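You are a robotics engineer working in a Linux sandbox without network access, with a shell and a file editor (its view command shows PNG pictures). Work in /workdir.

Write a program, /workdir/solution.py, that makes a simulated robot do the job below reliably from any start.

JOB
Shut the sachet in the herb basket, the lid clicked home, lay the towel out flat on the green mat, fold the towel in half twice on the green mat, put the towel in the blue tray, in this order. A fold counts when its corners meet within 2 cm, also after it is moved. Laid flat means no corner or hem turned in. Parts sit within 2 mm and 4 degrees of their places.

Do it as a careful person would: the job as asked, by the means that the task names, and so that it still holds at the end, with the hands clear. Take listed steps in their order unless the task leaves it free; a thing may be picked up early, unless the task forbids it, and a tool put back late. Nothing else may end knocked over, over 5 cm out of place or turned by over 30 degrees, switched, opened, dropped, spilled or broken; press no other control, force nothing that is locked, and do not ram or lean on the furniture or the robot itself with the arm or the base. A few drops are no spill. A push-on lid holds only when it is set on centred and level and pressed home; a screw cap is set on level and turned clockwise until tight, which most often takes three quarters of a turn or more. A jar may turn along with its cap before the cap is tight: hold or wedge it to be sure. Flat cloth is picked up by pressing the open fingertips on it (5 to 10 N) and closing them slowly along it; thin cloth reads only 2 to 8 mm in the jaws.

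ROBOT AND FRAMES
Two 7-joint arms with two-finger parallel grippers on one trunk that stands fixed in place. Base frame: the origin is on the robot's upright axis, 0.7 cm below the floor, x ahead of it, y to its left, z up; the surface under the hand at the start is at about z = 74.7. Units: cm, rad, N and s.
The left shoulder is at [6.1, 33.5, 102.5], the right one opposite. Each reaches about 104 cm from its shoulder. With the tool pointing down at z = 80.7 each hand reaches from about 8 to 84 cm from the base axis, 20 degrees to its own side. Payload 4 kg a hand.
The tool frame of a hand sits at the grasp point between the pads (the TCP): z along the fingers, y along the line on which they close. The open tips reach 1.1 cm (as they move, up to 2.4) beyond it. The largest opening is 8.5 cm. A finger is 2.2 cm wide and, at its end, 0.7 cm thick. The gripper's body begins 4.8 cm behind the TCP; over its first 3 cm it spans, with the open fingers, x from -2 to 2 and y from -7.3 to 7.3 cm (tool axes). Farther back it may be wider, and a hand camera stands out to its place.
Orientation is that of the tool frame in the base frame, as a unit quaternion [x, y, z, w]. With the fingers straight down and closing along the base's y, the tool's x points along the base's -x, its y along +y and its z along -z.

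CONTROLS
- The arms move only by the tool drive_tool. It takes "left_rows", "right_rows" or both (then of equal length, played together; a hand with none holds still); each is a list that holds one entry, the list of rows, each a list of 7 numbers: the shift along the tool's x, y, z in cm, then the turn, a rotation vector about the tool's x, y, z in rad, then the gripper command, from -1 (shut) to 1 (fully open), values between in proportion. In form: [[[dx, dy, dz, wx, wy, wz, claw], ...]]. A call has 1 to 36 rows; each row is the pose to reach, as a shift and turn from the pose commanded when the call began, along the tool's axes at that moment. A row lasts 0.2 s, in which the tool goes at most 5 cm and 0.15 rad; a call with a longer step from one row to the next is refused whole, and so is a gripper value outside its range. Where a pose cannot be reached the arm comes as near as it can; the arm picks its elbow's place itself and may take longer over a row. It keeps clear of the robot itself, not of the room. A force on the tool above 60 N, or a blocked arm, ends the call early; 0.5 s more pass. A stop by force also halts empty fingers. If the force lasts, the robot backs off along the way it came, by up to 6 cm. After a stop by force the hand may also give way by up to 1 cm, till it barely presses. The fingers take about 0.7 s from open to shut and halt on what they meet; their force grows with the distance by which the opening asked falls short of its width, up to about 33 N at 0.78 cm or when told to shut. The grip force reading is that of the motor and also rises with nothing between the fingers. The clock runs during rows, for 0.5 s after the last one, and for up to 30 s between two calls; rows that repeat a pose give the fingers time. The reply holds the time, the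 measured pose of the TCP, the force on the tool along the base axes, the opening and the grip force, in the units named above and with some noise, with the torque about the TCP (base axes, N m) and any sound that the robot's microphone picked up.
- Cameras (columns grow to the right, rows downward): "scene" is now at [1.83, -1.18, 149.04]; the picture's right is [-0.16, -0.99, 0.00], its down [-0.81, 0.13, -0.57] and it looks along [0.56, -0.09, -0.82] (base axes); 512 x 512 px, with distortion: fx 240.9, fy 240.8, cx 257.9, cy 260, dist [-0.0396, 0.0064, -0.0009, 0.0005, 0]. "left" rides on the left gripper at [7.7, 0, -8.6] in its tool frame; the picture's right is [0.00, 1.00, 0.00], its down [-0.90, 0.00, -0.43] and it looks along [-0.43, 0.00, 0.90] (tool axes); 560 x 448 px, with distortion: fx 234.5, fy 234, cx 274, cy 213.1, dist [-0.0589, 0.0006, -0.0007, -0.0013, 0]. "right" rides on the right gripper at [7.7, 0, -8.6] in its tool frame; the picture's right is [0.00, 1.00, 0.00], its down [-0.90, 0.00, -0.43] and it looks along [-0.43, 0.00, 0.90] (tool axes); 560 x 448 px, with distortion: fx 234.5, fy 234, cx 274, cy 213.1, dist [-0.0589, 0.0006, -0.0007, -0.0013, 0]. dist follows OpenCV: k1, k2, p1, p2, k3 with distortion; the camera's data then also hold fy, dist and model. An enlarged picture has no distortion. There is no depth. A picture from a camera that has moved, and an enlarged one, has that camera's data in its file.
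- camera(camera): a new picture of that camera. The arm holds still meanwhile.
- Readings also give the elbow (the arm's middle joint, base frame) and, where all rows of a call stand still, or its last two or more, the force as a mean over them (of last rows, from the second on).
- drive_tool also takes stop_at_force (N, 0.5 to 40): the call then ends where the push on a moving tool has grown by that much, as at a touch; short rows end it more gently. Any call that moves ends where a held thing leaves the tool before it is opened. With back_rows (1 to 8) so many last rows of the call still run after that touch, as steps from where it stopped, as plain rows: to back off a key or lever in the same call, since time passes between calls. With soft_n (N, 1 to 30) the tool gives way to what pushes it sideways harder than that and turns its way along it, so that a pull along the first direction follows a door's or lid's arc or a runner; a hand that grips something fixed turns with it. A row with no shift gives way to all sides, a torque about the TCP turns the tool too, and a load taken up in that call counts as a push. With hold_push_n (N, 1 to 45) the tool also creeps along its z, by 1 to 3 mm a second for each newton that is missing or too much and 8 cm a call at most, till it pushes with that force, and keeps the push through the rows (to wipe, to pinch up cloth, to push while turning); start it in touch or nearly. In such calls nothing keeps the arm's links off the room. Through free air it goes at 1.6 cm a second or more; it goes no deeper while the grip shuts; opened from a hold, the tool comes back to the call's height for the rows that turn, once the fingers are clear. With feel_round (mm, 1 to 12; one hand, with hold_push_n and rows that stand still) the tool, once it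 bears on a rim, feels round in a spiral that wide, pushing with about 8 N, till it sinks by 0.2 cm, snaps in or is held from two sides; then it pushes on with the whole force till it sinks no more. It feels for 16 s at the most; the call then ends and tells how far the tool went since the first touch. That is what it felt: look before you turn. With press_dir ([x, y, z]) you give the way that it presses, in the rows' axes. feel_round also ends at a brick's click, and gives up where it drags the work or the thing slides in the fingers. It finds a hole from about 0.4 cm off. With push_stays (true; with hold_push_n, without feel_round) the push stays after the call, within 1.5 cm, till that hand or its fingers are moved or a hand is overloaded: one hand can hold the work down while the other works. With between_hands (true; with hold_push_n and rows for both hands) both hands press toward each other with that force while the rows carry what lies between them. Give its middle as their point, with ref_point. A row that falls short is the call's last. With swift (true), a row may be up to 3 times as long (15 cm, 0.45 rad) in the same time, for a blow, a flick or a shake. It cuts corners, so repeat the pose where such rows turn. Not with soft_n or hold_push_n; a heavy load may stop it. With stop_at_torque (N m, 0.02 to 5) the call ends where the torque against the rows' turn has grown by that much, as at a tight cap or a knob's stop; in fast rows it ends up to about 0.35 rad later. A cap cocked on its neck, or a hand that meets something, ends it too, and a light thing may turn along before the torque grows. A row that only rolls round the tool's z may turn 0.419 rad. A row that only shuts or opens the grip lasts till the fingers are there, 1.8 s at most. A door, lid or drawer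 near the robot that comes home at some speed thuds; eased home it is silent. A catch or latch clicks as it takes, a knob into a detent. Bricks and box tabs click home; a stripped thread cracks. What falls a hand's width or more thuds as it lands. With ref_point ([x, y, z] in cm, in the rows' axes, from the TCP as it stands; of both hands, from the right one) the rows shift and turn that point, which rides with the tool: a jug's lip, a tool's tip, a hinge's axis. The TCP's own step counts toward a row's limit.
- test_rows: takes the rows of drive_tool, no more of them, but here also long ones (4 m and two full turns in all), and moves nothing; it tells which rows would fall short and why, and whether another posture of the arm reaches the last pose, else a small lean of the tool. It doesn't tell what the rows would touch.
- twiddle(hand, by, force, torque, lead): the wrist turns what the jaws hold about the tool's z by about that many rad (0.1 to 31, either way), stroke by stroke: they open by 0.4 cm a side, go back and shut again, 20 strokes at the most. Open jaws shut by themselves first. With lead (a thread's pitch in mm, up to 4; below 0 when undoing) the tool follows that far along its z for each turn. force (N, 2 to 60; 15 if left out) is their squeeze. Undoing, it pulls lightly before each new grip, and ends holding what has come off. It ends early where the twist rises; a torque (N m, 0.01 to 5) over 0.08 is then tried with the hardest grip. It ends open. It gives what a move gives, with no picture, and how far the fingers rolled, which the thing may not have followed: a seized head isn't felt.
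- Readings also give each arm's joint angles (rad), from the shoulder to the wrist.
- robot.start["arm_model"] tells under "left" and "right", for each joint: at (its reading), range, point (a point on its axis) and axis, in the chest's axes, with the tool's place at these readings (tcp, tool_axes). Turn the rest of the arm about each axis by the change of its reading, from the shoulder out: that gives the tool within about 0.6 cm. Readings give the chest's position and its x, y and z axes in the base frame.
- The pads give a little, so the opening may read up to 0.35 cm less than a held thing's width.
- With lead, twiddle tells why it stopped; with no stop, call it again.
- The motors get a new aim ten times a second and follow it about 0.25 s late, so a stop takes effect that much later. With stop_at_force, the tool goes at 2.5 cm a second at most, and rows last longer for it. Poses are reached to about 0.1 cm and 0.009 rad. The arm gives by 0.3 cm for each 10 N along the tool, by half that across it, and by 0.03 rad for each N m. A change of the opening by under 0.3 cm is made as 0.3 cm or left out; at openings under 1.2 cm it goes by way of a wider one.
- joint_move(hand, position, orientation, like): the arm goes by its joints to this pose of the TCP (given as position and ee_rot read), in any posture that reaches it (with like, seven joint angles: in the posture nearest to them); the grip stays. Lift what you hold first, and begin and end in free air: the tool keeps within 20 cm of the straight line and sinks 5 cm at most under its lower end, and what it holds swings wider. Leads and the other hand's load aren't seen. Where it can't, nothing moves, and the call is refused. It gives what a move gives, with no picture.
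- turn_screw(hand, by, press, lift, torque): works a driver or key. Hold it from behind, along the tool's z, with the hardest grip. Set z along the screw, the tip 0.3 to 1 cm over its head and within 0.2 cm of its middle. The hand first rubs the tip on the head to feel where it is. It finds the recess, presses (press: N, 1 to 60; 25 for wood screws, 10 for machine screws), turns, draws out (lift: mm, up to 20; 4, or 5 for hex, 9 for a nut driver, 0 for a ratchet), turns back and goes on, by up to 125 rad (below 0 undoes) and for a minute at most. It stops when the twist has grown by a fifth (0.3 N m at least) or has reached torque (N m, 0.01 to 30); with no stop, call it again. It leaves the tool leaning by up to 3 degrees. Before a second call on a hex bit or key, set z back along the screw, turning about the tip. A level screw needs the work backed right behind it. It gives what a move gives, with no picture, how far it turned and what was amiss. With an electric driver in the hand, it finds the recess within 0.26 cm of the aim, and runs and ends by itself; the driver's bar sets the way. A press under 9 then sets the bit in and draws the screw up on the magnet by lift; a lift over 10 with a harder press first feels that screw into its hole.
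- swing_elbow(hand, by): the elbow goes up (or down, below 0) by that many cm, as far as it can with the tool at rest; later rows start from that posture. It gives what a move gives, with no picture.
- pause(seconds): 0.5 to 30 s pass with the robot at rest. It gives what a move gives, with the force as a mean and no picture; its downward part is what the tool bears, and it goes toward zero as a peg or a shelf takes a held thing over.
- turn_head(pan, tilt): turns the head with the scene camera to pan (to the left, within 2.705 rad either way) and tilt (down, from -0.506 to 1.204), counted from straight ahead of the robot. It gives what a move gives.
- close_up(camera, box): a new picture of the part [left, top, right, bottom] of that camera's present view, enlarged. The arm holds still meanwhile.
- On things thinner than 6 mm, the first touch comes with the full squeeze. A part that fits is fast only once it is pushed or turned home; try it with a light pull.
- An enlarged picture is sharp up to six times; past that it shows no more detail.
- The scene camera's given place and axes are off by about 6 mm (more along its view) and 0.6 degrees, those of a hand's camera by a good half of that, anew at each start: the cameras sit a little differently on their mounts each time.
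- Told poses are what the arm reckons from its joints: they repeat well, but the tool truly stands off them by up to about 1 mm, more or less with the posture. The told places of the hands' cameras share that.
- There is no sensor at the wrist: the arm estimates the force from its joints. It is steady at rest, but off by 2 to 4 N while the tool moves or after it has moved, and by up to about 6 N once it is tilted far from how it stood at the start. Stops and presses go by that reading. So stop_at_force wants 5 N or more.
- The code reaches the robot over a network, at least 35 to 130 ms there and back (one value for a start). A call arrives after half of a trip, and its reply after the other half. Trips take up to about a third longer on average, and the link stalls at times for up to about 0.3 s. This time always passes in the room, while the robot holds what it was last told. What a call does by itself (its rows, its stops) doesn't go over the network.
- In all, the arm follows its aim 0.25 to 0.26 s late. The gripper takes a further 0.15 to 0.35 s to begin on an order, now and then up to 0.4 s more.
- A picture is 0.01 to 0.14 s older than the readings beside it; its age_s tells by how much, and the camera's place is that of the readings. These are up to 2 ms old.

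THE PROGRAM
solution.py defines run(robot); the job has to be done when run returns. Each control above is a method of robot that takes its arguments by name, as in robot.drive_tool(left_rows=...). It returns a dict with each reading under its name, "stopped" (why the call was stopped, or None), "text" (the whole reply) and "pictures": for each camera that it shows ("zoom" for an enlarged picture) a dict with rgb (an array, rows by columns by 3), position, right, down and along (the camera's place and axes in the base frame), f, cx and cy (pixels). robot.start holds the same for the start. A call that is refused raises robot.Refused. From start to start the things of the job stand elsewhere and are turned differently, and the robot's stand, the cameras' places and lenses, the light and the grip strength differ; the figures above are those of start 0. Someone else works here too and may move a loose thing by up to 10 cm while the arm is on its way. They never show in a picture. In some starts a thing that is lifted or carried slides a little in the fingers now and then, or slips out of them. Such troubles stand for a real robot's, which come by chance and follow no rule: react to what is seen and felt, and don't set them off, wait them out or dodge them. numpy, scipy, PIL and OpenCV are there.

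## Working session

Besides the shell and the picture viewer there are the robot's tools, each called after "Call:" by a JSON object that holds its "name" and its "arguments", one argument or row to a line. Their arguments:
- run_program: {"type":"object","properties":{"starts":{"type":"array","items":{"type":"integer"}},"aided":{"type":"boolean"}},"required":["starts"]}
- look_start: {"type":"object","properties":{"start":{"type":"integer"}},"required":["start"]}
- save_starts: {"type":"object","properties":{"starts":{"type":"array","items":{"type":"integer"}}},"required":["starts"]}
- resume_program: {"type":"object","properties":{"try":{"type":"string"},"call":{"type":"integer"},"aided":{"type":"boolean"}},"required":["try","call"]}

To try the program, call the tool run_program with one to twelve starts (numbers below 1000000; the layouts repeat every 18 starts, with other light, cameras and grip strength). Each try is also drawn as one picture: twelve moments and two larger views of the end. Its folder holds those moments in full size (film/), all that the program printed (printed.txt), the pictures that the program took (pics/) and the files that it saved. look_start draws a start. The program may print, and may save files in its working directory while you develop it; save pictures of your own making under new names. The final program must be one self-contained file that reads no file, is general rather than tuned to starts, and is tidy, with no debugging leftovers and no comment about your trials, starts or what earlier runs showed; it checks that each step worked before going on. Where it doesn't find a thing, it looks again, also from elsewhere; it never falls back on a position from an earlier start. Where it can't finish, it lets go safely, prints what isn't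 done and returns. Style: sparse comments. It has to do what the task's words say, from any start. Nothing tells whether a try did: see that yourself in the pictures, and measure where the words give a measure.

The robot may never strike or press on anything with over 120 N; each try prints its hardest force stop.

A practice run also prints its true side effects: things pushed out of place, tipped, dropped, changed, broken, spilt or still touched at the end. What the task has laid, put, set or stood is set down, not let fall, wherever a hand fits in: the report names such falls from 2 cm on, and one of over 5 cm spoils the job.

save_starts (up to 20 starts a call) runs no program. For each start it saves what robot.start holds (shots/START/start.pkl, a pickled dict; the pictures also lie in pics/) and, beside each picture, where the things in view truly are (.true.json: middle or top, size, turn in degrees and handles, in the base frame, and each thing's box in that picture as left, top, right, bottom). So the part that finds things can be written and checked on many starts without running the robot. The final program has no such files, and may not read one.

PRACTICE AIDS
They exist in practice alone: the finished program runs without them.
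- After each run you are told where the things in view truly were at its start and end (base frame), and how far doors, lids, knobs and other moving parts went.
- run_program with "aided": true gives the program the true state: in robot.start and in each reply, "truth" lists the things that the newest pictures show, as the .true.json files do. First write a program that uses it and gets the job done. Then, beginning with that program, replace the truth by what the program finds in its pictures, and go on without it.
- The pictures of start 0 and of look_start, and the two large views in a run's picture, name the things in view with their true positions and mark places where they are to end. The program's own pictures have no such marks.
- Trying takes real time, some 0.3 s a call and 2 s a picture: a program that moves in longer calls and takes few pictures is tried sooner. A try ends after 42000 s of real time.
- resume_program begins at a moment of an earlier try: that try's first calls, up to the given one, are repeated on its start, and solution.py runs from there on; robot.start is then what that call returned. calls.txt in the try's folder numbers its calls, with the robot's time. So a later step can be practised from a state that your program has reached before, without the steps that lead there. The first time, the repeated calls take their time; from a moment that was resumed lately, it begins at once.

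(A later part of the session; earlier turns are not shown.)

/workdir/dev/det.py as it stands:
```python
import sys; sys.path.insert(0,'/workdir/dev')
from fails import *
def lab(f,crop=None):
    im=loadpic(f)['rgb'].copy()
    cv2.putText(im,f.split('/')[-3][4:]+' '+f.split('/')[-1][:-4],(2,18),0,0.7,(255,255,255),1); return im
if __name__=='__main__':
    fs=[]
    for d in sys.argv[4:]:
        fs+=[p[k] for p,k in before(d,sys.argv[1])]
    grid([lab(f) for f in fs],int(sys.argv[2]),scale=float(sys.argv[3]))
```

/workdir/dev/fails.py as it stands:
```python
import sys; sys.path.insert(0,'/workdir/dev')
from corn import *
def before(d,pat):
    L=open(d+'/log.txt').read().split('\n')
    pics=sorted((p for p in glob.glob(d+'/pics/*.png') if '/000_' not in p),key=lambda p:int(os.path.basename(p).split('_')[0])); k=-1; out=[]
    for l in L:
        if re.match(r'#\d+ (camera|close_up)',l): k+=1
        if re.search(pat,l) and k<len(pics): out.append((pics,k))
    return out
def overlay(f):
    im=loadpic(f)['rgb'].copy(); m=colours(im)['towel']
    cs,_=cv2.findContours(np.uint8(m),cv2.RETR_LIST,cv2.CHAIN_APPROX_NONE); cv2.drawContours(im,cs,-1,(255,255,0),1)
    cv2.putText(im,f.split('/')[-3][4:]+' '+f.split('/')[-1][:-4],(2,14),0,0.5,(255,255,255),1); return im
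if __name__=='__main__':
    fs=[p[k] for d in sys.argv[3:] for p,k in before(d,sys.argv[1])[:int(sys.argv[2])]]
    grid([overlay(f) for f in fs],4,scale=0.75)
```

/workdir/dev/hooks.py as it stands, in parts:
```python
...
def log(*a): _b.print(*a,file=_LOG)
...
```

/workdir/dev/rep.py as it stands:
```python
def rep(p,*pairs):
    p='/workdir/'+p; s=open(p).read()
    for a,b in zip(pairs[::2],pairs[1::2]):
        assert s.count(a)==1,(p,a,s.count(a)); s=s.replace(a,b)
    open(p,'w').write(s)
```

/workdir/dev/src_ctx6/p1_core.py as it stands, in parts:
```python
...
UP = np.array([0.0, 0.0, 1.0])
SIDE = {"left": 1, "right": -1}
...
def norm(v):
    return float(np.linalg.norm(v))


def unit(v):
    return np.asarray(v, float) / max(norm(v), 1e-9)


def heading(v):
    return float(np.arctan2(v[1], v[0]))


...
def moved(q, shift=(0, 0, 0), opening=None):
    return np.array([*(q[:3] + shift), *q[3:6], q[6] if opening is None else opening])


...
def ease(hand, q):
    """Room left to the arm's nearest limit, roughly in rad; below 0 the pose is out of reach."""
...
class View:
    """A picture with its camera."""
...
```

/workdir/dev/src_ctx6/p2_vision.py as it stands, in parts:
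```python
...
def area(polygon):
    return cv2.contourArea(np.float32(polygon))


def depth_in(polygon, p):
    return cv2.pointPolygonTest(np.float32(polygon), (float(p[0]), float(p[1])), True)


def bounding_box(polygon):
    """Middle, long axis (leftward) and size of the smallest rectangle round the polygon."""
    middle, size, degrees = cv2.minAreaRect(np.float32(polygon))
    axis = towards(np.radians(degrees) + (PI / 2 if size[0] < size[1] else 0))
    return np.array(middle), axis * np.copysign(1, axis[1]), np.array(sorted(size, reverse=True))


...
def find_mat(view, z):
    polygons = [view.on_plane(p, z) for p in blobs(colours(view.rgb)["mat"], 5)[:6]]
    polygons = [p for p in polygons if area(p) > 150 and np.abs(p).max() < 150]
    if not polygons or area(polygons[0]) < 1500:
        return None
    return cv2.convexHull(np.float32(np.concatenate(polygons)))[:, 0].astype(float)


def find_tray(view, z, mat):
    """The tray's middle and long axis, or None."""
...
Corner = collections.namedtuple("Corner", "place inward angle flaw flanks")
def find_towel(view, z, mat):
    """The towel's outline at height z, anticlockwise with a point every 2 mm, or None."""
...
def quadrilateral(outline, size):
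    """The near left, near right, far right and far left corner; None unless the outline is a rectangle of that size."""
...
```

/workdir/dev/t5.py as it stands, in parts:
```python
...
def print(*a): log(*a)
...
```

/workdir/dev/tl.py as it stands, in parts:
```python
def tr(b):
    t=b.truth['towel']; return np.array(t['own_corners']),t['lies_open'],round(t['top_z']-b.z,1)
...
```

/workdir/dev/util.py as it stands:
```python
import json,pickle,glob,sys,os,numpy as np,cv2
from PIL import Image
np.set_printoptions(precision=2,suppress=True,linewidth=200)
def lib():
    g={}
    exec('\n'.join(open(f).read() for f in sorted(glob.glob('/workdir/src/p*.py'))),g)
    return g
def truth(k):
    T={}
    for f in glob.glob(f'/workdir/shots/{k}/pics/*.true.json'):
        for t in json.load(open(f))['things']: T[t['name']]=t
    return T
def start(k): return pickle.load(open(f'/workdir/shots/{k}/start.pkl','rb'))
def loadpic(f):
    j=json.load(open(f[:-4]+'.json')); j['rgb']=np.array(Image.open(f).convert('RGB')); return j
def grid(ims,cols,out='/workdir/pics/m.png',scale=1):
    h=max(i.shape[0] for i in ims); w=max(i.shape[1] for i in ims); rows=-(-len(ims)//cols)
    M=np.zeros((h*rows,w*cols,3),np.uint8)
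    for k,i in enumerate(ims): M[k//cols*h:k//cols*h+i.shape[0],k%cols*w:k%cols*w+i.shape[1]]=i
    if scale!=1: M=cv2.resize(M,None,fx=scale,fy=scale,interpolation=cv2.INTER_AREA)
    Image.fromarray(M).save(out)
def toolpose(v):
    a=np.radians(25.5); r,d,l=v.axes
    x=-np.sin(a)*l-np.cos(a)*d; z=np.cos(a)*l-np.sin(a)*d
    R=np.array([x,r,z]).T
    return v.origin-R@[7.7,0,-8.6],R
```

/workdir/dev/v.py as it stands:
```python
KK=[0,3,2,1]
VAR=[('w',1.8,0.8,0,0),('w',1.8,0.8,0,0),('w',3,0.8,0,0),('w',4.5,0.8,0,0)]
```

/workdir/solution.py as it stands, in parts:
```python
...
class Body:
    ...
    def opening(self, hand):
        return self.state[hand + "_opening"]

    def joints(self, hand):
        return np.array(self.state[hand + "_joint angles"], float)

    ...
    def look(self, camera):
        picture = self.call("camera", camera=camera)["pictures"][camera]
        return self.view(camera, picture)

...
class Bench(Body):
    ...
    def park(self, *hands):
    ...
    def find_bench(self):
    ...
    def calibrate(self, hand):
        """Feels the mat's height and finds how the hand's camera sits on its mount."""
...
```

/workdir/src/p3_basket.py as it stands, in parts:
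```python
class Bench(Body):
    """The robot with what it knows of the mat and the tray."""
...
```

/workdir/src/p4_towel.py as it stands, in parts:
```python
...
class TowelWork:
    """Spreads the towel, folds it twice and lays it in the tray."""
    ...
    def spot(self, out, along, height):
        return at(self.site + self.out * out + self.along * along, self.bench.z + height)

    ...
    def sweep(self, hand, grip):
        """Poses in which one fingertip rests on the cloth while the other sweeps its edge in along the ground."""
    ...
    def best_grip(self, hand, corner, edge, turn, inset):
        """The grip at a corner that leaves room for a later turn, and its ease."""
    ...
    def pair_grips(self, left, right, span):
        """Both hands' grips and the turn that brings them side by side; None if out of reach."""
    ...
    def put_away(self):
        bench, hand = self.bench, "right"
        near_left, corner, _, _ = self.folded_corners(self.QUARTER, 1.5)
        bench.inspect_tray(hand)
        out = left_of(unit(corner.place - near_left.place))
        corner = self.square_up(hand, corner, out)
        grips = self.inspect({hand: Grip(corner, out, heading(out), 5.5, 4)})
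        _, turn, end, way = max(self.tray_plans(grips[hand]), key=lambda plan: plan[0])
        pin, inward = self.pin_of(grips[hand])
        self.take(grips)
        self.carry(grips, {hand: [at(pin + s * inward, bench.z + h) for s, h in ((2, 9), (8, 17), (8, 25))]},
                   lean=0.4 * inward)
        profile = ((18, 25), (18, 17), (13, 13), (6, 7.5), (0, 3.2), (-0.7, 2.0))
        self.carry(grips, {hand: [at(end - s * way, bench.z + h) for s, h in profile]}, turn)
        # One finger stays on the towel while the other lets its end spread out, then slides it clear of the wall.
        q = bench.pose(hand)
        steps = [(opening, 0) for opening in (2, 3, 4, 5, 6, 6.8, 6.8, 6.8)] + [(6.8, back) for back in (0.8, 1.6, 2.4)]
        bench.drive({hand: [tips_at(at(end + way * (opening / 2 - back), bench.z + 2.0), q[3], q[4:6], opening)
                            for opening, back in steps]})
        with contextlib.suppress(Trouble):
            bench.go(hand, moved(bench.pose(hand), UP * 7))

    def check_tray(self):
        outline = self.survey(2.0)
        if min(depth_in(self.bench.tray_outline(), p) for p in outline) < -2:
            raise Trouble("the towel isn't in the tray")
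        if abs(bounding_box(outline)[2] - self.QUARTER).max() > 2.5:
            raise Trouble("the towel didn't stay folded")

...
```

View /workdir/pics/m.png

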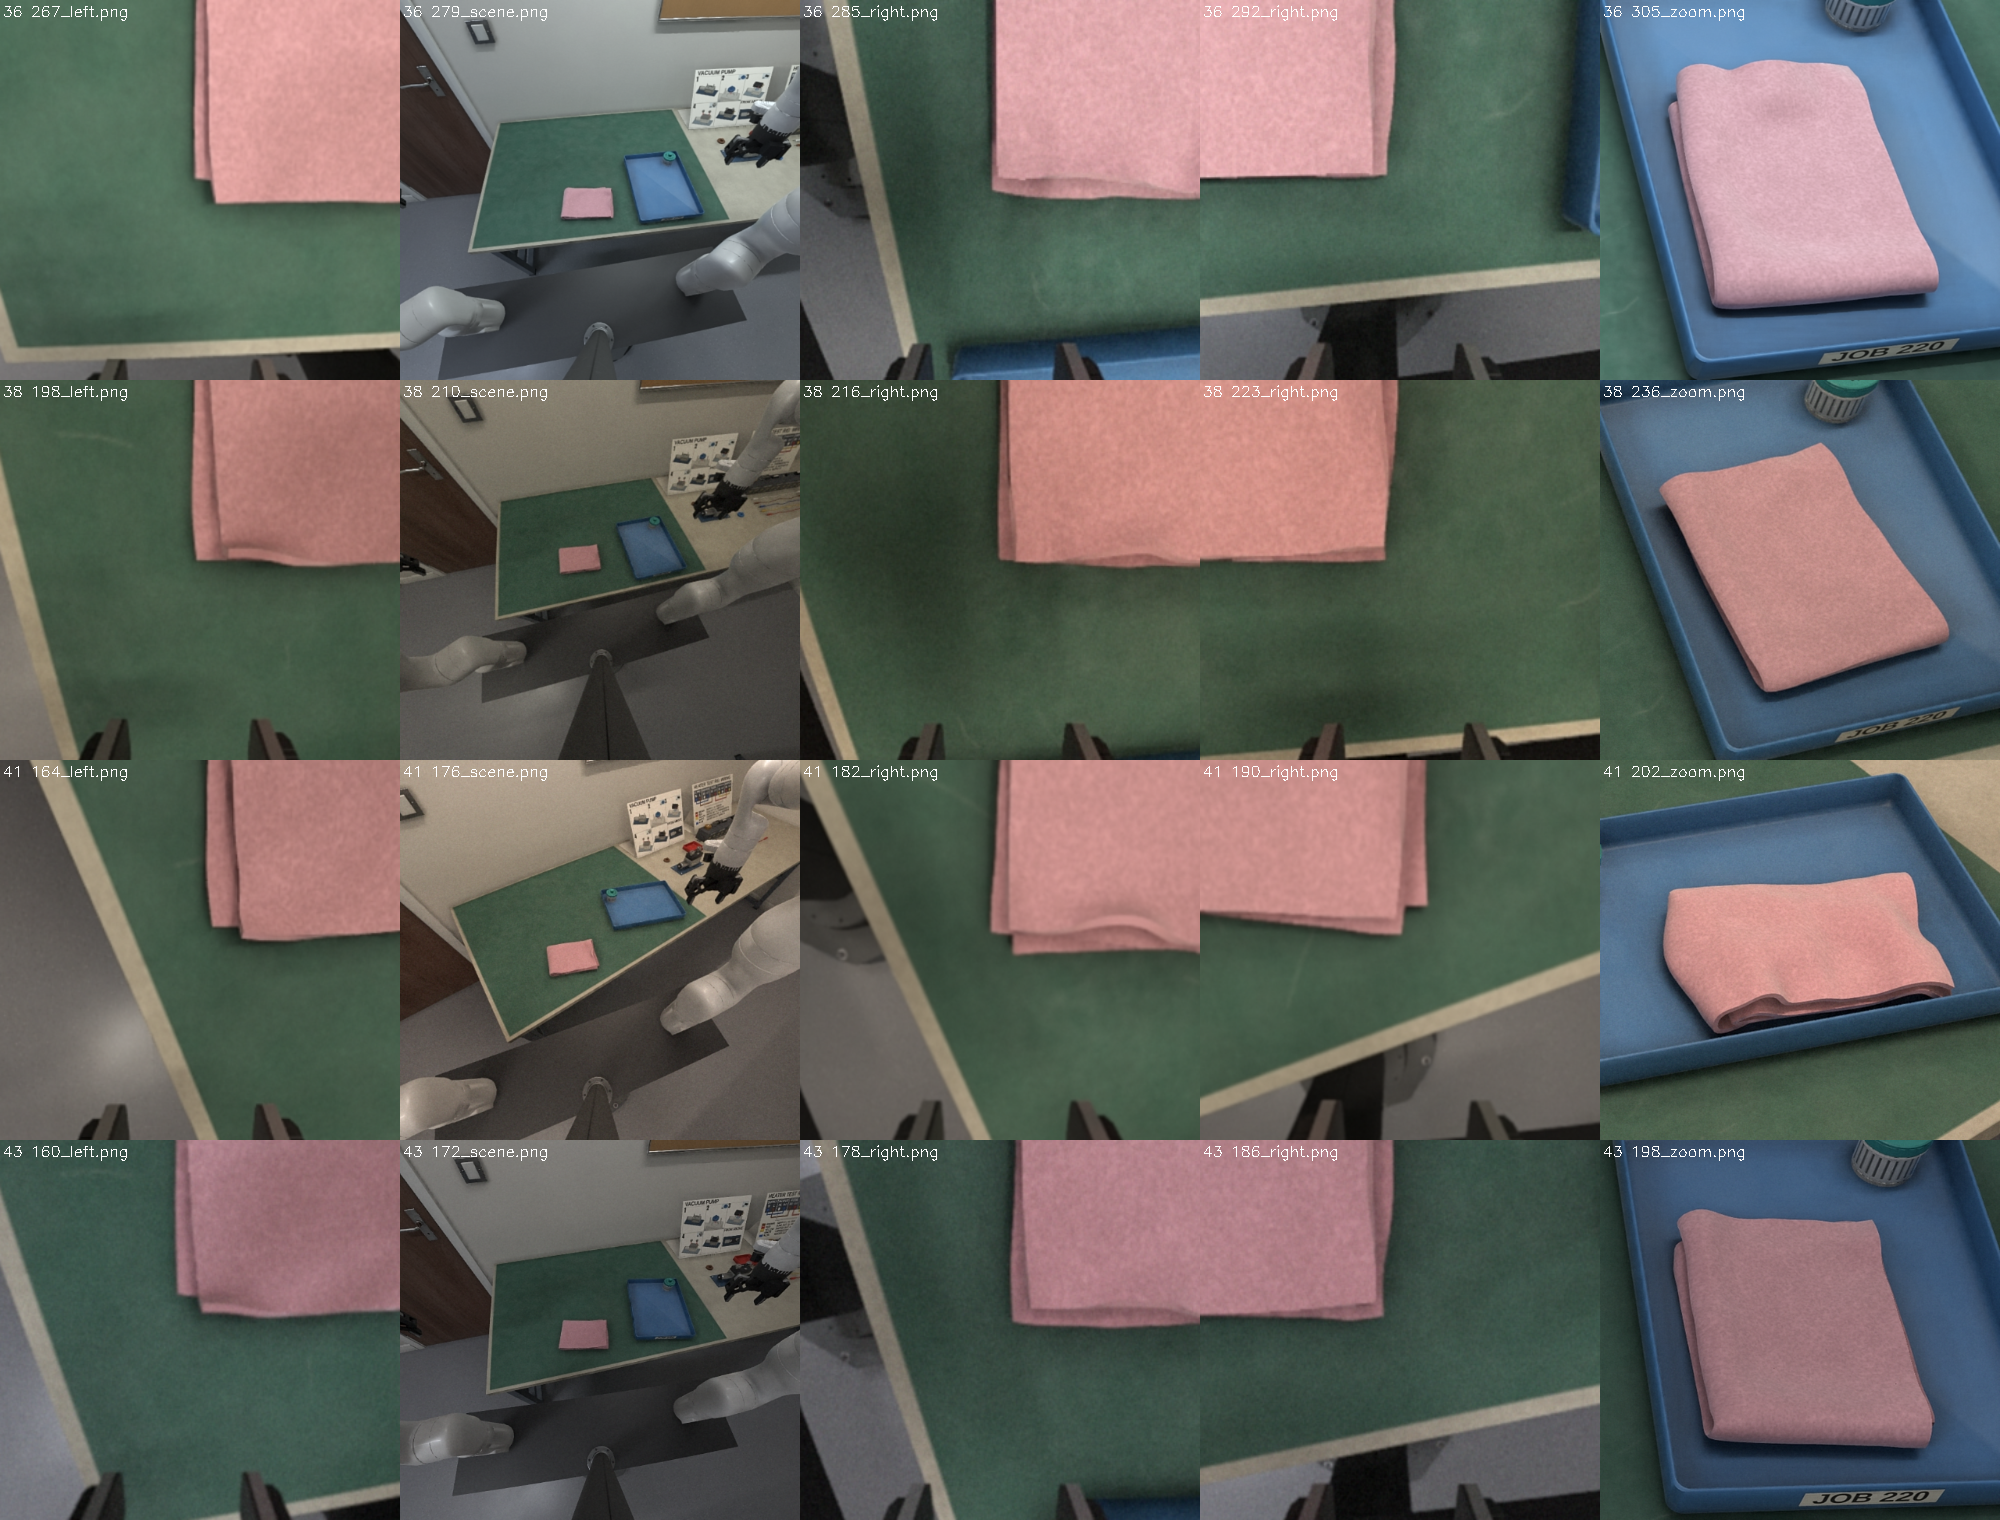

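Call:
{"name": "resume_program", "arguments": {
  "try": "054_start43",
  "call": 161,
  "aided": true
}}

```text
start 43: the program ran to its end; ended at 318 s after 4 calls; force stops 0; side effects: face towel is still touched; picture: runs/055_start43/film.png
truly, at the start (base frame, cm): herb sachet middle [67.3, -38.3, 76.2], turned -97.0 degrees; basket lid middle [68.0, -30.5, 75.9], turned -97.0 degrees; towel middle [52.1, 21.5, 76.4], its own corners [[63.2, 23.1, 74.5], [58.0, 14.1, 74.5], [57.4, 16.6, 79.1], [47.1, 34.4, 74.4]], 26% lying open; green mat top [67.0, -8.7, 74.2], turned -85.0 degrees; return tray top [54.4, -36.5, 74.6], turned -97.0 degrees; blue tray middle [54.4, -36.5, 75.9], turned -97.0 degrees; herb basket middle [66.6, -45.7, 76.8], turned -97.0 degrees
truly, at the end (base frame, cm): herb sachet middle [67.2, -46.1, 76.6], turned -93.0 degrees; basket lid middle [67.2, -45.9, 79.5], turned -96.0 degrees; towel middle [43.6, 0.1, 75.6], its own corners [[36.6, -5.3, 80.4], [35.9, -6.5, 75.5], [37.0, -6.2, 75.2], [38.1, -6.4, 74.4]], 23% lying open; green mat top [67.0, -8.7, 74.2], turned -85.0 degrees; return tray top [54.4, -36.5, 74.6], turned -97.0 degrees; blue tray middle [54.4, -36.5, 75.9], turned -97.0 degrees
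1.08 35.5 [40.91 -4.61 75.18] [40.76 -5.67 77.35 -0.13  0.06  0.45  8.5 ] 74.2
(array([[36.6, -5.3, 80.4],
       [35.9, -6.5, 75.5],
       [37. , -6.2, 75.2],
       [38.1, -6.4, 74.4]]), 0.23, 6.2)
real 925
```

```bash
cd /workdir && cat > dev/tg.py <<'E'
import glob,re,sys
for f in sorted(sum((glob.glob(f'runs/{r}_*/log.txt') for r in sys.argv[1:]),[])):
    L=open(f).read().splitlines(); z=float([l for l in L if l.startswith('z ')][0].split()[1])
    for i,l in enumerate(L):
        if re.match(r'>> o [\d.]+$',l) and '| R' in L[i-1]:
            o=[]
            for m in L[i-3:i]+[x for x in L[i+1:i+8] if '| R' in x][:2]:
                v=[float(x) for x in re.findall(r'-?\d+\.\d+',m)]
                o.append(f'z{v[3]-z:5.2f} F{v[6]:4.1f} o{v[7]:.2f}' if len(o)<3 else f'o{v[7]:.2f}')
            T=[x for x in L[i:] if x.startswith('>> T')][:1]
            print(f.split('/')[1][:3],f.split('/')[1][9:].ljust(2),*o,'g',v[8],'stop' if 'FORCE' in L[i-3] else '----',T and T[0].split('max')[1][:4])
E
python3 dev/tg.py 048 050 052 053; python3 - <<'E'
import cv2,glob,numpy as np
fs=sorted(glob.glob('/workdir/runs/055_start43/pics/*.png'))[-2:]
cv2.imwrite('/workdir/pics/m.png',np.hstack([cv2.resize(cv2.imread(f),(560,480)) for f in fs]))
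E
```

```text
048 12 z 2.36 F 2.0 o7.07 z 2.94 F 4.0 o2.55 z 3.25 F 7.5 o1.33 o1.22 o1.19 g 35.2 stop  1.2
048 14 z 2.41 F 1.9 o7.07 z 2.96 F 2.3 o2.56 z 3.31 F 8.0 o1.37 o1.31 o1.21 g 32.9 stop  1.1
048 17 z 2.37 F 4.5 o7.06 z 2.96 F 3.3 o2.54 z 3.09 F 5.7 o1.60 o1.52 o1.36 g 14.0 stop  2.0
048 18 z 2.38 F 0.6 o7.06 z 2.97 F 0.5 o2.63 z 3.29 F 5.5 o1.33 o1.30 o1.19 g 31.8 stop  1.7
048 19 z 2.40 F 1.4 o7.03 z 2.95 F 1.6 o2.65 z 3.33 F 4.6 o1.28 o1.24 o1.20 g 31.9 stop  1.9
048 20 z 2.35 F 2.4 o7.03 z 2.92 F 4.4 o2.52 z 3.07 F 5.4 o1.44 o1.41 o1.37 g 34.2 stop  1.6
048 21 z 2.34 F 1.9 o7.07 z 2.96 F 3.4 o2.62 z 3.22 F 5.9 o1.41 o1.28 o1.25 g 25.1 stop  1.3
048 23 z 2.34 F 0.0 o7.07 z 2.98 F 4.1 o2.68 z 3.09 F 5.7 o1.57 o1.51 o1.31 g 23.5 stop  1.7
048 24 z 2.40 F 1.4 o7.08 z 2.94 F 2.9 o2.56 z 3.16 F 5.0 o1.51 o1.41 o1.36 g 16.4 stop  1.4
048 4  z 2.38 F 2.5 o7.08 z 2.98 F 3.0 o2.64 z 3.21 F 4.4 o1.51 o1.44 o1.32 g 17.1 stop  2.1
048 7  z 2.36 F 0.9 o7.07 z 2.94 F 2.7 o2.56 z 3.20 F 5.0 o1.48 o1.37 o1.28 g 25.0 stop  1.7
048 9  z 2.36 F 2.8 o7.00 z 2.96 F 2.1 o2.55 z 3.17 F 5.3 o1.43 o1.37 o1.23 g 26.6 stop  1.7
050 0  z 2.34 F 2.0 o7.07 z 2.93 F 3.1 o2.62 z 3.09 F 5.5 o1.52 o1.44 o1.29 g 24.0 stop  1.9
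050 1  z 2.43 F 3.4 o7.03 z 2.97 F 2.8 o2.65 z 3.28 F 5.2 o1.36 o1.28 o1.20 g 35.6 stop []
050 10 z 2.40 F 2.4 o6.99 z 2.95 F 2.7 o2.43 z 3.15 F 4.8 o1.44 o1.37 o1.33 g 24.6 stop  2.2
050 11 z 2.38 F 2.3 o7.08 z 2.92 F 3.9 o2.55 z 3.16 F 5.0 o1.57 o1.45 o1.39 g 18.5 stop  1.3
050 13 z 2.38 F-0.3 o7.08 z 2.94 F 1.6 o2.57 z 3.20 F 3.0 o1.49 o1.37 o1.27 g 22.9 stop  1.1
050 15 z 2.40 F 3.4 o7.00 z 2.96 F 4.3 o2.57 z 3.24 F 8.3 o1.36 o1.28 o1.24 g 30.9 stop  2.1
050 16 z 2.37 F 3.2 o6.99 z 2.93 F 1.9 o2.52 z 3.20 F 5.8 o1.56 o1.44 o1.29 g 23.1 stop  1.8
050 3  z 2.37 F 3.8 o7.08 z 2.98 F 2.7 o2.61 z 3.28 F 7.0 o1.39 o1.33 o1.28 g 34.2 stop  1.3
050 6  z 2.37 F 0.0 o7.04 z 2.94 F 2.0 o2.69 z 3.30 F 4.9 o1.34 o1.28 o1.25 g 38.7 stop  1.3
050 8  z 2.36 F 1.2 o7.03 z 2.95 F 1.1 o2.57 z 3.07 F 2.8 o1.51 o1.39 o1.32 g 19.6 stop  1.2
052 0  z 2.35 F 2.4 o7.07 z 2.93 F 3.1 o2.62 z 3.20 F 5.7 o1.37 o1.29 o1.10 g 25.6 stop  2.1
052 1  z 2.39 F 0.7 o6.99 z 2.96 F 2.3 o2.65 z 3.23 F 3.5 o1.32 o1.24 o1.20 g 39.1 stop  1.5
052 10 z 2.43 F 3.5 o7.03 z 2.98 F 3.5 o2.47 z 3.24 F 4.8 o1.44 o1.37 o1.29 g 22.1 stop  1.3
052 11 z 2.39 F 3.0 o6.99 z 2.95 F 3.3 o2.55 z 3.12 F 5.5 o1.57 o1.48 o1.39 g 18.5 stop  3.1
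052 2  z 2.39 F 1.0 o7.04 z 2.96 F 3.4 o2.52 z 3.11 F 5.1 o1.52 o1.44 o1.36 g 19.7 stop  3.0
052 3  z 2.36 F 0.7 o7.08 z 2.97 F 2.4 o2.64 z 3.26 F 6.3 o1.28 o1.25 o1.16 g 37.6 stop  1.7
052 4  z 2.39 F 1.9 o7.03 z 2.98 F 2.5 o2.69 z 3.21 F 6.2 o1.51 o1.44 o1.32 g 18.2 stop  1.7
052 5  z 2.36 F 1.2 o7.03 z 2.94 F 4.4 o2.57 z 3.14 F 6.1 o1.51 o1.37 o1.32 g 24.7 stop  1.8
052 6  z 2.36 F-0.3 o7.07 z 2.95 F 1.4 o2.62 z 3.30 F 6.1 o1.34 o1.28 o1.25 g 37.9 stop  1.8
052 7  z 2.38 F 1.6 o7.04 z 2.96 F 1.7 o2.56 z 3.20 F 5.5 o1.40 o1.31 o1.24 g 25.9 stop  2.3
052 8  z 2.36 F 0.1 o7.13 z 2.92 F 1.6 o2.52 z 3.13 F 4.4 o1.49 o1.39 o1.27 g 21.8 stop  1.6
052 9  z 2.43 F 3.2 o7.03 z 2.96 F 1.2 o2.60 z 3.25 F 5.5 o1.40 o1.32 o1.23 g 26.5 stop  2.2
053 0  z 2.36 F 2.7 o7.07 z 2.96 F 1.9 o2.62 z 3.20 F 4.9 o1.52 o1.41 o1.29 g 23.4 stop  1.3
053 11 z 2.36 F 2.7 o7.05 z 2.92 F 3.9 o2.55 z 3.08 F 5.5 o1.45 o1.36 o1.28 g 20.4 stop  1.4
053 12 z 2.40 F 0.9 o7.04 z 2.97 F 2.3 o2.55 z 3.24 F 5.4 o1.39 o1.33 o1.22 g 33.3 stop  1.5
053 13 z 2.39 F 0.8 o7.08 z 2.94 F 0.4 o2.57 z 3.21 F 3.5 o1.49 o1.37 o1.32 g 21.2 stop  1.3
053 14 z 2.41 F 1.9 o7.00 z 2.98 F 3.1 o2.59 z 3.28 F 6.2 o1.28 o1.21 o1.12 g 32.4 stop  0.8
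053 15 z 2.39 F 3.3 o7.00 z 2.94 F 4.8 o2.57 z 3.12 F 7.1 o1.48 o1.39 o1.28 g 25.8 stop  1.4
053 16 z 2.29 F 7.5 o7.11 z 2.95 F 9.8 o2.55 z 3.02 F10.0 o1.53 o1.41 o1.29 g 22.1 ----  2.0
053 17 z 2.36 F 3.8 o7.10 z 2.91 F 5.3 o2.61 z 3.09 F 6.3 o1.56 o1.44 o1.33 g 15.9 stop  1.4
053 2  z 2.32 F 3.7 o7.08 z 2.96 F 3.2 o2.60 z 3.16 F 7.0 o1.56 o1.40 o1.36 g 18.4 stop  1.3
053 4  z 2.37 F 1.6 o7.08 z 2.95 F 4.4 o2.64 z 3.06 F 5.9 o1.49 o1.37 o1.32 g 19.4 stop  1.3
053 7  z 2.38 F 1.8 o7.04 z 2.97 F 3.1 o2.56 z 3.17 F 5.2 o1.48 o1.37 o1.28 g 23.1 stop  1.4
053 9  z 2.35 F 2.5 o7.03 z 2.96 F 2.3 o2.55 z 3.17 F 4.3 o1.43 o1.37 o1.23 g 25.3 stop  1.7
```

View /workdir/pics/m.png

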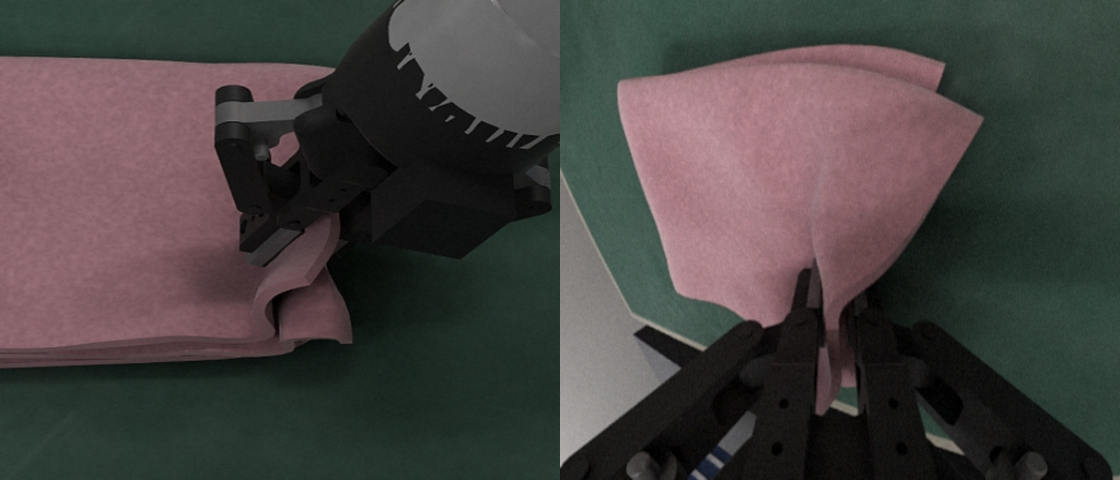

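```bash
cd /workdir && grep -H '^%% T grip' runs/04[3-9]*/log.txt | sed 's/runs.//; s/.log.txt:%% T grip//' | tail -24; python3 dev/det.py '^%% T grip' 4 0.7 $(grep -l '^%% T grip' runs/04[5-9]*/log.txt | xargs -n1 dirname | tail -8)
```

```text
043_start0 (0.0 0.0 1.7) (-0.3 0.5 2.1) (-1.1 -2.5 5.3) tips (3.9 -2.9 0.5) 1.41
043_start1 (0.0 0.5 1.5) (0.4 0.6 2.7) (-0.4 -0.9 5.3) tips (4.5 -2.7 0.7) 1.32
043_start13 (-0.6 -0.4 1.8) (-0.6 0.0 2.2) (-1.0 -1.4 5.5) tips (3.9 -3.0 0.7) 1.49
043_start15 (-0.1 -0.6 1.5) (-0.3 -0.1 1.9) (-0.5 -3.5 5.6) tips (4.3 -3.2 0.4) 1.33
043_start16 (-0.3 0.5 1.0) (-1.1 1.2 1.0) (-1.5 -0.8 4.5) tips (3.5 -2.0 0.4) 1.23
043_start2 (0.3 0.1 1.6) (-0.4 0.6 2.0) (-0.7 -2.1 5.3) tips (4.0 -2.6 0.6) 1.56
043_start4 (0.1 0.9 0.3) (-0.6 1.4 3.3) (0.4 -0.9 4.7) tips (4.0 -1.8 -0.1) 1.2
043_start5 (0.2 -0.3 1.5) (-0.5 -0.0 2.5) (-0.7 -2.8 5.2) tips (4.2 -2.7 0.7) 1.44
043_start7 (-0.1 -0.1 2.0) (-1.1 0.1 2.3) (-1.6 -2.7 5.5) tips (3.3 -3.0 0.9) 1.37
043_start8 (-0.2 0.6 0.3) (0.2 0.8 0.8) (-1.9 -1.7 5.0) tips (3.7 -3.1 0.4) 1.15
043_start8 (0.5 -0.3 0.8) (0.5 -0.0 1.4) (-0.7 -0.8 4.4) tips (4.7 -3.0 0.4) 1.49
043_start9 (-0.5 0.3 1.9) (-0.0 0.6 2.3) (-1.4 -3.0 5.3) tips (3.9 -3.5 0.7) 1.37dirname: missing operand
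Try 'dirname --help' for more information.
Traceback (most recent call last):
  File "/workdir/dev/det.py", line 10, in <module>
    grid([lab(f) for f in fs],int(sys.argv[2]),scale=float(sys.argv[3]))
    ~~~~^^^^^^^^^^^^^^^^^^^^^^^^^^^^^^^^^^^^^^^^^^^^^^^^^^^^^^^^^^^^^^^^
  File "/workdir/dev/util.py", line 17, in grid
    h=max(i.shape[0] for i in ims); w=max(i.shape[1] for i in ims); rows=-(-len(ims)//cols)
ValueError: max() iterable argument is empty
```

View /workdir/pics/m.png

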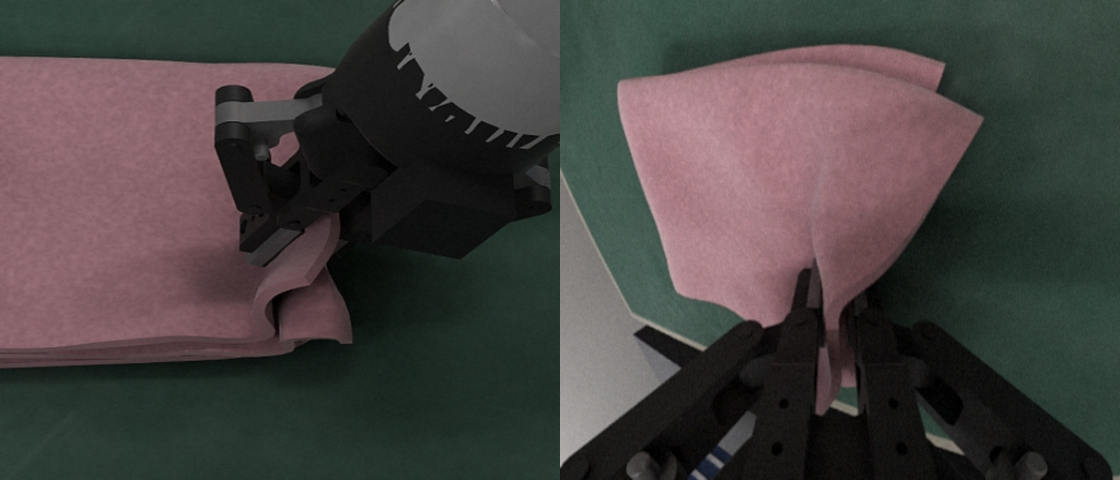

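```bash
cd /workdir && cat > dev/s40.py <<'E'
import sys; sys.path.insert(0,'/workdir/dev')
from corn import *
d='runs/054_start40'; z=73.4
fs=sorted(glob.glob(d+'/pics/*.png'),key=lambda p:int(os.path.basename(p).split('_')[0]))
class R: start={}
b=Bench(R); b.z=z
sc=[f for f in fs if 'scene' in f]
v=View(loadpic(sc[3])); b.mat=find_mat(v,z); b.tray,b.tray_axis=find_tray(v,z,b.mat)
w=TowelWork(b); print(w.site,heading(w.out))
n=0
for i,f in enumerate(fs):
    if 'zoom' in f and 'scene' in fs[i-1]:
        o=find_towel(View(loadpic(f)),z+0.45,b.mat)
        if o is None: continue
        n+=1
        if n>26: break
        q=quadrilateral(o,w.SIZE); s=''
        if q:
            plans=[w.pair_grips(*p,'edge') for p in (q[:2],q[:1:-1])]
            s=[round(c.flaw,1) for c in q],[round(depth_in(b.mat,c.place),1) for c in q],[p and round(p[1],2) for p in plans]
        print(os.path.basename(f),round(area(o)/1175,2),bounding_box(o)[2].round(1),*map(lambda a:np.array(a),s),''.join(x.split('_')[-1][0] for x in fs[i+1:i+7]))
E
python3 dev/s40.py
```

```text
[56.  8.] -0.20000000000000007
079_zoom.png 0.25 [22.4 21.2] lszlrs
097_zoom.png 0.46 [44.1 20.8] lrszls
115_zoom.png 0.46 [44.2 20.1] lszlrs
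131_zoom.png 0.4 [42.2 17.6] lrszls
148_zoom.png 0.58 [45.5 23.3] lszlrs
164_zoom.png 0.51 [46.6 18.4] lrszlr
181_zoom.png 0.65 [39.5 29.7] lrszlr
197_zoom.png 1.01 [40.2 30.2] [0.8 0.4 0.5 0.4] [ 5.   6.7 36.9 18.4] [-0.01 None] lrszlr
214_zoom.png 1.0 [40.1 30.2] [0.8 0.5 0.6 0.4] [ 4.8  6.7 36.7 18.2] [-0.01 None] lrszlr
230_zoom.png 1.01 [40.2 30.2] [0.8 0.6 0.6 0.4] [ 4.9  6.  36.  18.6] [0.01 None] lrszlr
246_zoom.png 1.01 [40.3 30.2] [0.7 0.5 0.6 0.3] [ 4.7  6.5 36.7 18.4] [-0.01 None] lrszls
262_zoom.png 1.0 [40.3 30.1] [0.8 0.6 0.6 0.5] [ 4.6  6.6 36.7 18.2] [-0.01 None] lszlrs
277_zoom.png 0.36 [43.7 14.5] lrszls
293_zoom.png 0.59 [46.5 24.3] lszlsz
308_zoom.png 0.36 [24.3 23.5] lszlsz
323_zoom.png 0.45 [39.9 19.3] lszlsz
337_zoom.png 0.46 [47.4 15.9] lszlrs
351_zoom.png 0.45 [46.5 16.8] lrszlr
366_zoom.png 0.61 [40.8 30.2] lrszlr
381_zoom.png 1.0 [40.4 30. ] [0.6 0.5 0.4 0.4] [ 5.7  6.  35.9 18.8] [0.03 None] lrszlr
396_zoom.png 1.01 [40.4 30.1] [0.5 0.4 0.3 0.4] [ 4.8  5.9 35.5 18.7] [0.01 None] lrszlr
411_zoom.png 1.01 [40.4 30. ] [0.7 0.5 0.3 0.4] [ 4.7  5.9 35.5 18.7] [0.01 None] lrszlr
426_zoom.png 1.0 [40.4 29.9] [0.7 0.5 0.4 0.5] [ 4.9  6.  35.7 18.7] [0.01 None] lrszls
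442_zoom.png 1.0 [40.4 29.9] [0.7 0.7 0.2 0.4] [ 4.8  6.1 35.6 18.7] [0.01 None] lszlrs
457_zoom.png 0.63 [46.7 23.7] lrszlr
472_zoom.png 0.65 [40.1 30.1] lrszlr
```

```bash
cd /workdir && cat > dev/reach.py <<'E'
import sys; sys.path.insert(0,'/workdir/dev')
from corn import *
class R: start={}
for s in range(18):
    d=sorted(glob.glob(f'runs/05[23]_start{s}'))[0]
    z=float(re.search(r'^z ([\d.]+)',open(d+'/log.txt').read(),re.M).group(1))
    sc=sorted(glob.glob(d+'/pics/*scene.png'))
    b=Bench(R); v=View(loadpic(sc[3])); b.mat=find_mat(v,z); b.tray,b.tray_axis=find_tray(v,z,b.mat); b.z=73.0
    w=TowelWork(b); o=[]
    for hand in SIDE:
        for e in (0,2):
            p=w.spot(14.8+e,19.8*SIDE[hand],0)[:2]; c=Corner(p,unit(-w.out-w.along*SIDE[hand]),1.57,0,None)
            g,room=w.best_grip(hand,c,-SIDE[hand]*w.along,0,1.9); P=w.sweep(hand,g)
            o.append('%s r%.2f l%.2f e%.2f y%.1f'%(hand[0],room,norm(P[0][4:6]),min(ease(hand,moved(P[0],UP*4)),ease(hand,P[-1])),g.yaw))
    print(s,w.site,round(heading(w.out),1),[round(depth_in(b.mat,w.spot(-14.8,19.8*k,0)),1) for k in (1,-1)],*o,sep=' | ')
E
python3 dev/reach.py
```

```text
0 | [53. 10.] | -0.1 | [10.7, 8.4] | l r0.06 l0.09 e0.24 y1.5 | l r0.06 l0.09 e0.14 y1.5 | r r0.04 l0.09 e0.25 y1.5 | r r0.04 l0.09 e0.15 y1.5
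1 | [48. 20.] | -0.2 | [6.0, 5.9] | l r0.06 l0.09 e0.39 y1.4 | l r0.06 l0.09 e0.32 y1.4 | r r0.04 l0.09 e0.39 y1.4 | r r0.04 l0.09 e0.33 y1.4
2 | [52.  8.] | -0.1 | [10.1, 12.8] | l r0.06 l0.09 e0.27 y1.5 | l r0.06 l0.09 e0.18 y1.5 | r r0.05 l0.09 e0.31 y-1.7 | r r0.05 l0.09 e0.23 y-1.7
3 | [55. 10.] | -0.0 | [11.1, 6.2] | l r0.06 l0.09 e0.23 y1.6 | l r0.06 l0.09 e0.13 y1.6 | r r0.06 l0.18 e0.14 y-1.6 | r r0.06 l0.29 e0.06 y-1.6
4 | [55. 10.] | -0.2 | [3.5, 4.7] | l r0.04 l0.22 e0.03 y1.4 | l r-0.12 l0.26 e-0.13 y1.4 | r r0.04 l0.09 e0.28 y1.4 | r r0.04 l0.09 e0.20 y1.4
5 | [52.  2.] | -0.1 | [4.4, 5.4] | l r0.06 l0.09 e0.22 y1.5 | l r0.06 l0.10 e0.13 y1.5 | r r0.06 l0.09 e0.37 y-1.7 | r r0.06 l0.09 e0.30 y-1.7
6 | [53. 14.] | -0.1 | [4.7, 7.9] | l r0.06 l0.09 e0.25 y1.5 | l r0.06 l0.09 e0.15 y1.5 | r r0.04 l0.09 e0.18 y1.5 | r r0.04 l0.10 e0.12 y1.5
7 | [53. 10.] | -0.1 | [11.1, 7.9] | l r0.06 l0.09 e0.24 y1.5 | l r0.06 l0.09 e0.14 y1.5 | r r0.04 l0.09 e0.25 y1.5 | r r0.04 l0.09 e0.15 y1.5
8 | [52.  4.] | -0.1 | [6.5, 7.2] | l r0.06 l0.09 e0.24 y1.5 | l r0.06 l0.09 e0.14 y1.5 | r r0.06 l0.09 e0.35 y-1.7 | r r0.06 l0.09 e0.28 y-1.7
9 | [53. 10.] | -0.1 | [11.2, 12.7] | l r0.06 l0.09 e0.24 y1.5 | l r0.06 l0.09 e0.14 y1.5 | r r0.04 l0.09 e0.25 y1.5 | r r0.04 l0.09 e0.15 y1.5
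10 | [50. 22.] | -0.0 | [12.7, 4.8] | l r0.06 l0.09 e0.42 y1.6 | l r0.06 l0.09 e0.35 y1.6 | r r0.04 l0.15 e0.10 y1.6 | r r0.04 l0.22 e0.05 y1.6
11 | [52. 18.] | -0.1 | [5.2, 12.9] | l r0.06 l0.09 e0.30 y1.5 | l r0.06 l0.09 e0.21 y1.5 | r r0.04 l0.09 e0.14 y1.5 | r r0.04 l0.12 e0.14 y1.5
12 | [51. 12.] | -0.2 | [8.3, 10.7] | l r0.06 l0.09 e0.26 y1.4 | l r0.06 l0.09 e0.16 y1.4 | r r0.04 l0.09 e0.40 y1.4 | r r0.04 l0.09 e0.34 y1.4
13 | [54. 10.] | -0.0 | [9.9, 8.2] | l r0.06 l0.09 e0.27 y1.6 | l r0.06 l0.09 e0.18 y1.6 | r r0.06 l0.12 e0.13 y-1.6 | r r0.06 l0.22 e0.09 y-1.6
14 | [52. 16.] | -0.1 | [9.8, 9.4] | l r0.06 l0.09 e0.30 y1.5 | l r0.06 l0.09 e0.21 y1.5 | r r0.04 l0.09 e0.19 y1.5 | r r0.04 l0.10 e0.14 y1.5
15 | [52.  4.] | -0.1 | [8.2, 11.1] | l r0.06 l0.09 e0.24 y1.5 | l r0.06 l0.09 e0.14 y1.5 | r r0.06 l0.09 e0.35 y-1.7 | r r0.06 l0.09 e0.28 y-1.7
16 | [54. 10.] | -0.0 | [10.7, 9.1] | l r0.06 l0.09 e0.27 y1.6 | l r0.06 l0.09 e0.18 y1.6 | r r0.06 l0.12 e0.13 y-1.6 | r r0.06 l0.22 e0.09 y-1.6
17 | [53. 10.] | -0.1 | [10.8, 10.1] | l r0.06 l0.09 e0.24 y1.5 | l r0.06 l0.09 e0.14 y1.5 | r r0.04 l0.09 e0.25 y1.5 | r r0.04 l0.09 e0.15 y1.5
```

```bash
cd /workdir && rm pics/m.png; python3 dev/det.py '^%% T grip' 4 0.75 runs/043_start{0,1,13,16,4,8,9}
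```

```text
(no output)
```

View /workdir/pics/m.png

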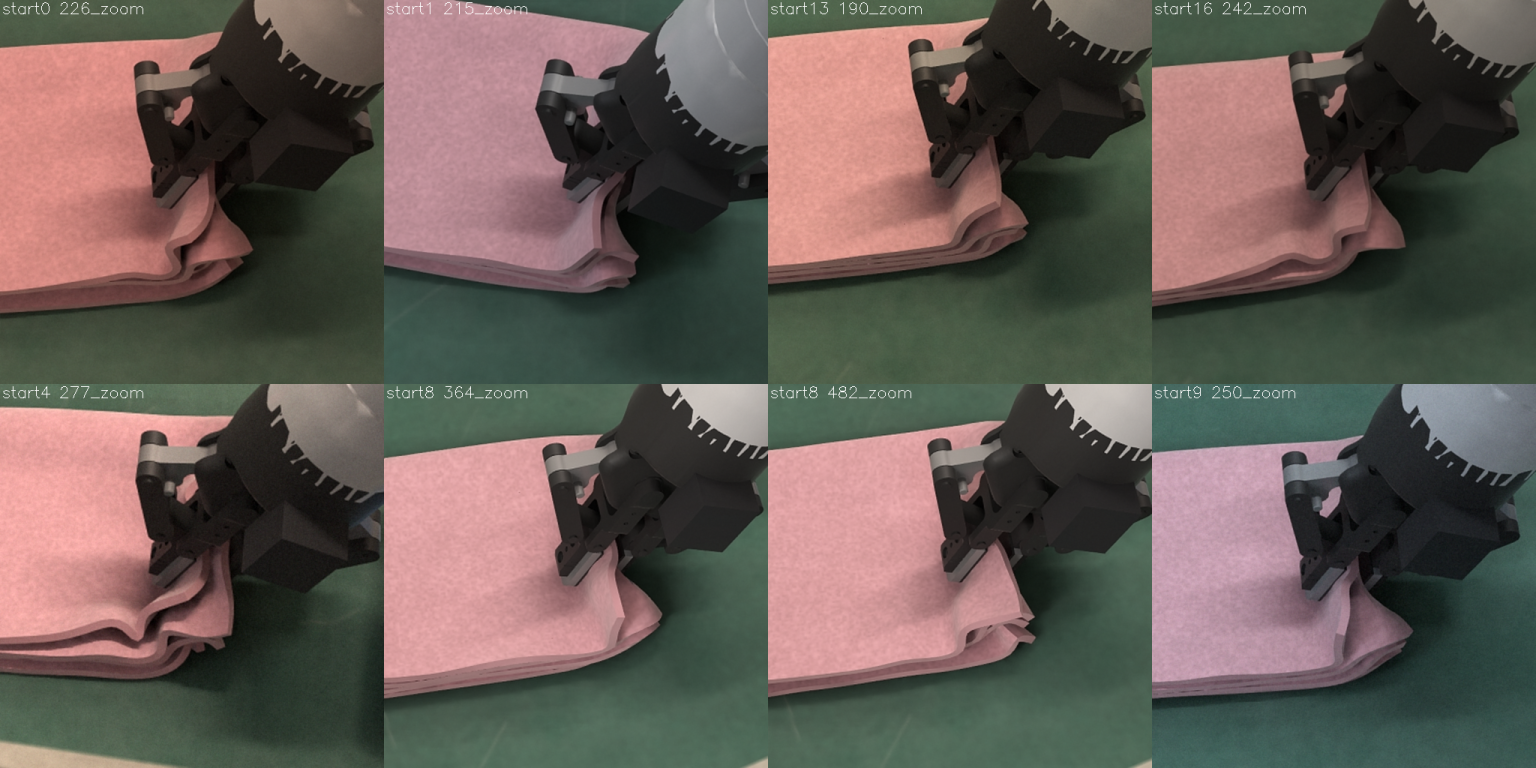

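```bash
cd /workdir && for r in 039 040 041 042 043 044 045 046 047 048; do f=$(ls runs/${r}_*/solution.py | head -1); echo $r $(ls -d runs/${r}_* | wc -l) $(grep -m1 'BITES =' $f | cut -c1-70) $(grep -o 'heading(out), [0-9.]*, 4' $f); done
PYTHONPATH=dev python3 - <<'E'
from rep import rep
rep('src/p4_towel.py','''        steps = [(opening, 0) for opening in (2, 3, 4, 5, 6, 6.8, 6.8, 6.8)] + [(6.8, back) for back in (0.8, 1.6, 2.4)]
''','''        wide = self.BITES[4][0] + 1
        steps = [(min(opening, wide), 0) for opening in range(2, 11)] + [(wide, back) for back in (0.8, 1.6, 2.4)]
''')
E
cat > dev/t8.py <<'E'
def setup(robot):
    b=Bench(robot); b.look('scene'); b.look('right'); b.z=b.truth['green mat']['top'][2]
    b.asked={h:b.opening(h) for h in SIDE}
    b.postures={h:b.joints(h) for h in SIDE}; b.home=lambda h:0
    b.park(); b.find_bench(); b.calibrate('right'); b.park(); b.look('scene'); b.basket=np.array(b.truth['basket lid']['centre'])
    w=TowelWork(b); C=tr(b)[0]; k=int(C[:,2].argmax()); w.K={0:[0,3,2,1],1:[1,2,3,0],2:[2,1,0,3],3:[3,0,1,2]}[k]; w.stage='F2'
    return b,w
_log=log
def log(*a):
    _log(*a)
    if a[0].startswith(('>>','%%')): _b.print(*a)
def run(robot):
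    b,w=setup(robot)
    w.square_up=lambda h,c,e:c
    w.put_away(); w.check_tray()
E
echo 'TowelWork.BITES[4]=(7.0,1.45)' > dev/v.py; dev/mk.sh dev/tl.py dev/t8.py dev/v.py
```

```text
039 1
040 10 BITES = {1: (3.0, 0.45), 2: (4.2, 0.8), 4: (7.0, 1.25)} # by laye
041 10 BITES = {1: (3.0, 0.45), 2: (4.2, 0.8), 4: (5.8, 1.45)} # by laye heading(out), 5.5, 4
042 10 BITES = {1: (3.0, 0.45), 2: (4.2, 0.8), 4: (5.8, 1.45)} # by laye heading(out), 5.5, 4
043 12 BITES = {1: (3.0, 0.45), 2: (4.2, 0.8), 4: (5.8, 1.45)} # by laye heading(out), 5.5, 4
044 1 BITES = {1: (3.0, 0.45), 2: (4.2, 0.8), 4: (5.8, 1.45)} # by laye heading(out), 5.5, 4
045 12 BITES = {1: (3.0, 0.45), 2: (4.2, 0.8), 4: (5.8, 1.45)} # by laye heading(out), 5.5, 4
046 1 BITES = {1: (3.0, 0.45), 2: (4.2, 0.8), 4: (5.8, 1.45)} # by laye heading(out), 5.5, 4
047 1 BITES = {1: (3.0, 0.45), 2: (4.2, 0.8), 4: (5.8, 1.45)} # by laye heading(out), 5.5, 4
048 12 BITES = {1: (3.0, 0.45), 2: (4.2, 0.8), 4: (5.8, 1.45)} # by laye heading(out), 5.5, 4
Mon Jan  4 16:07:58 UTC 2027
```

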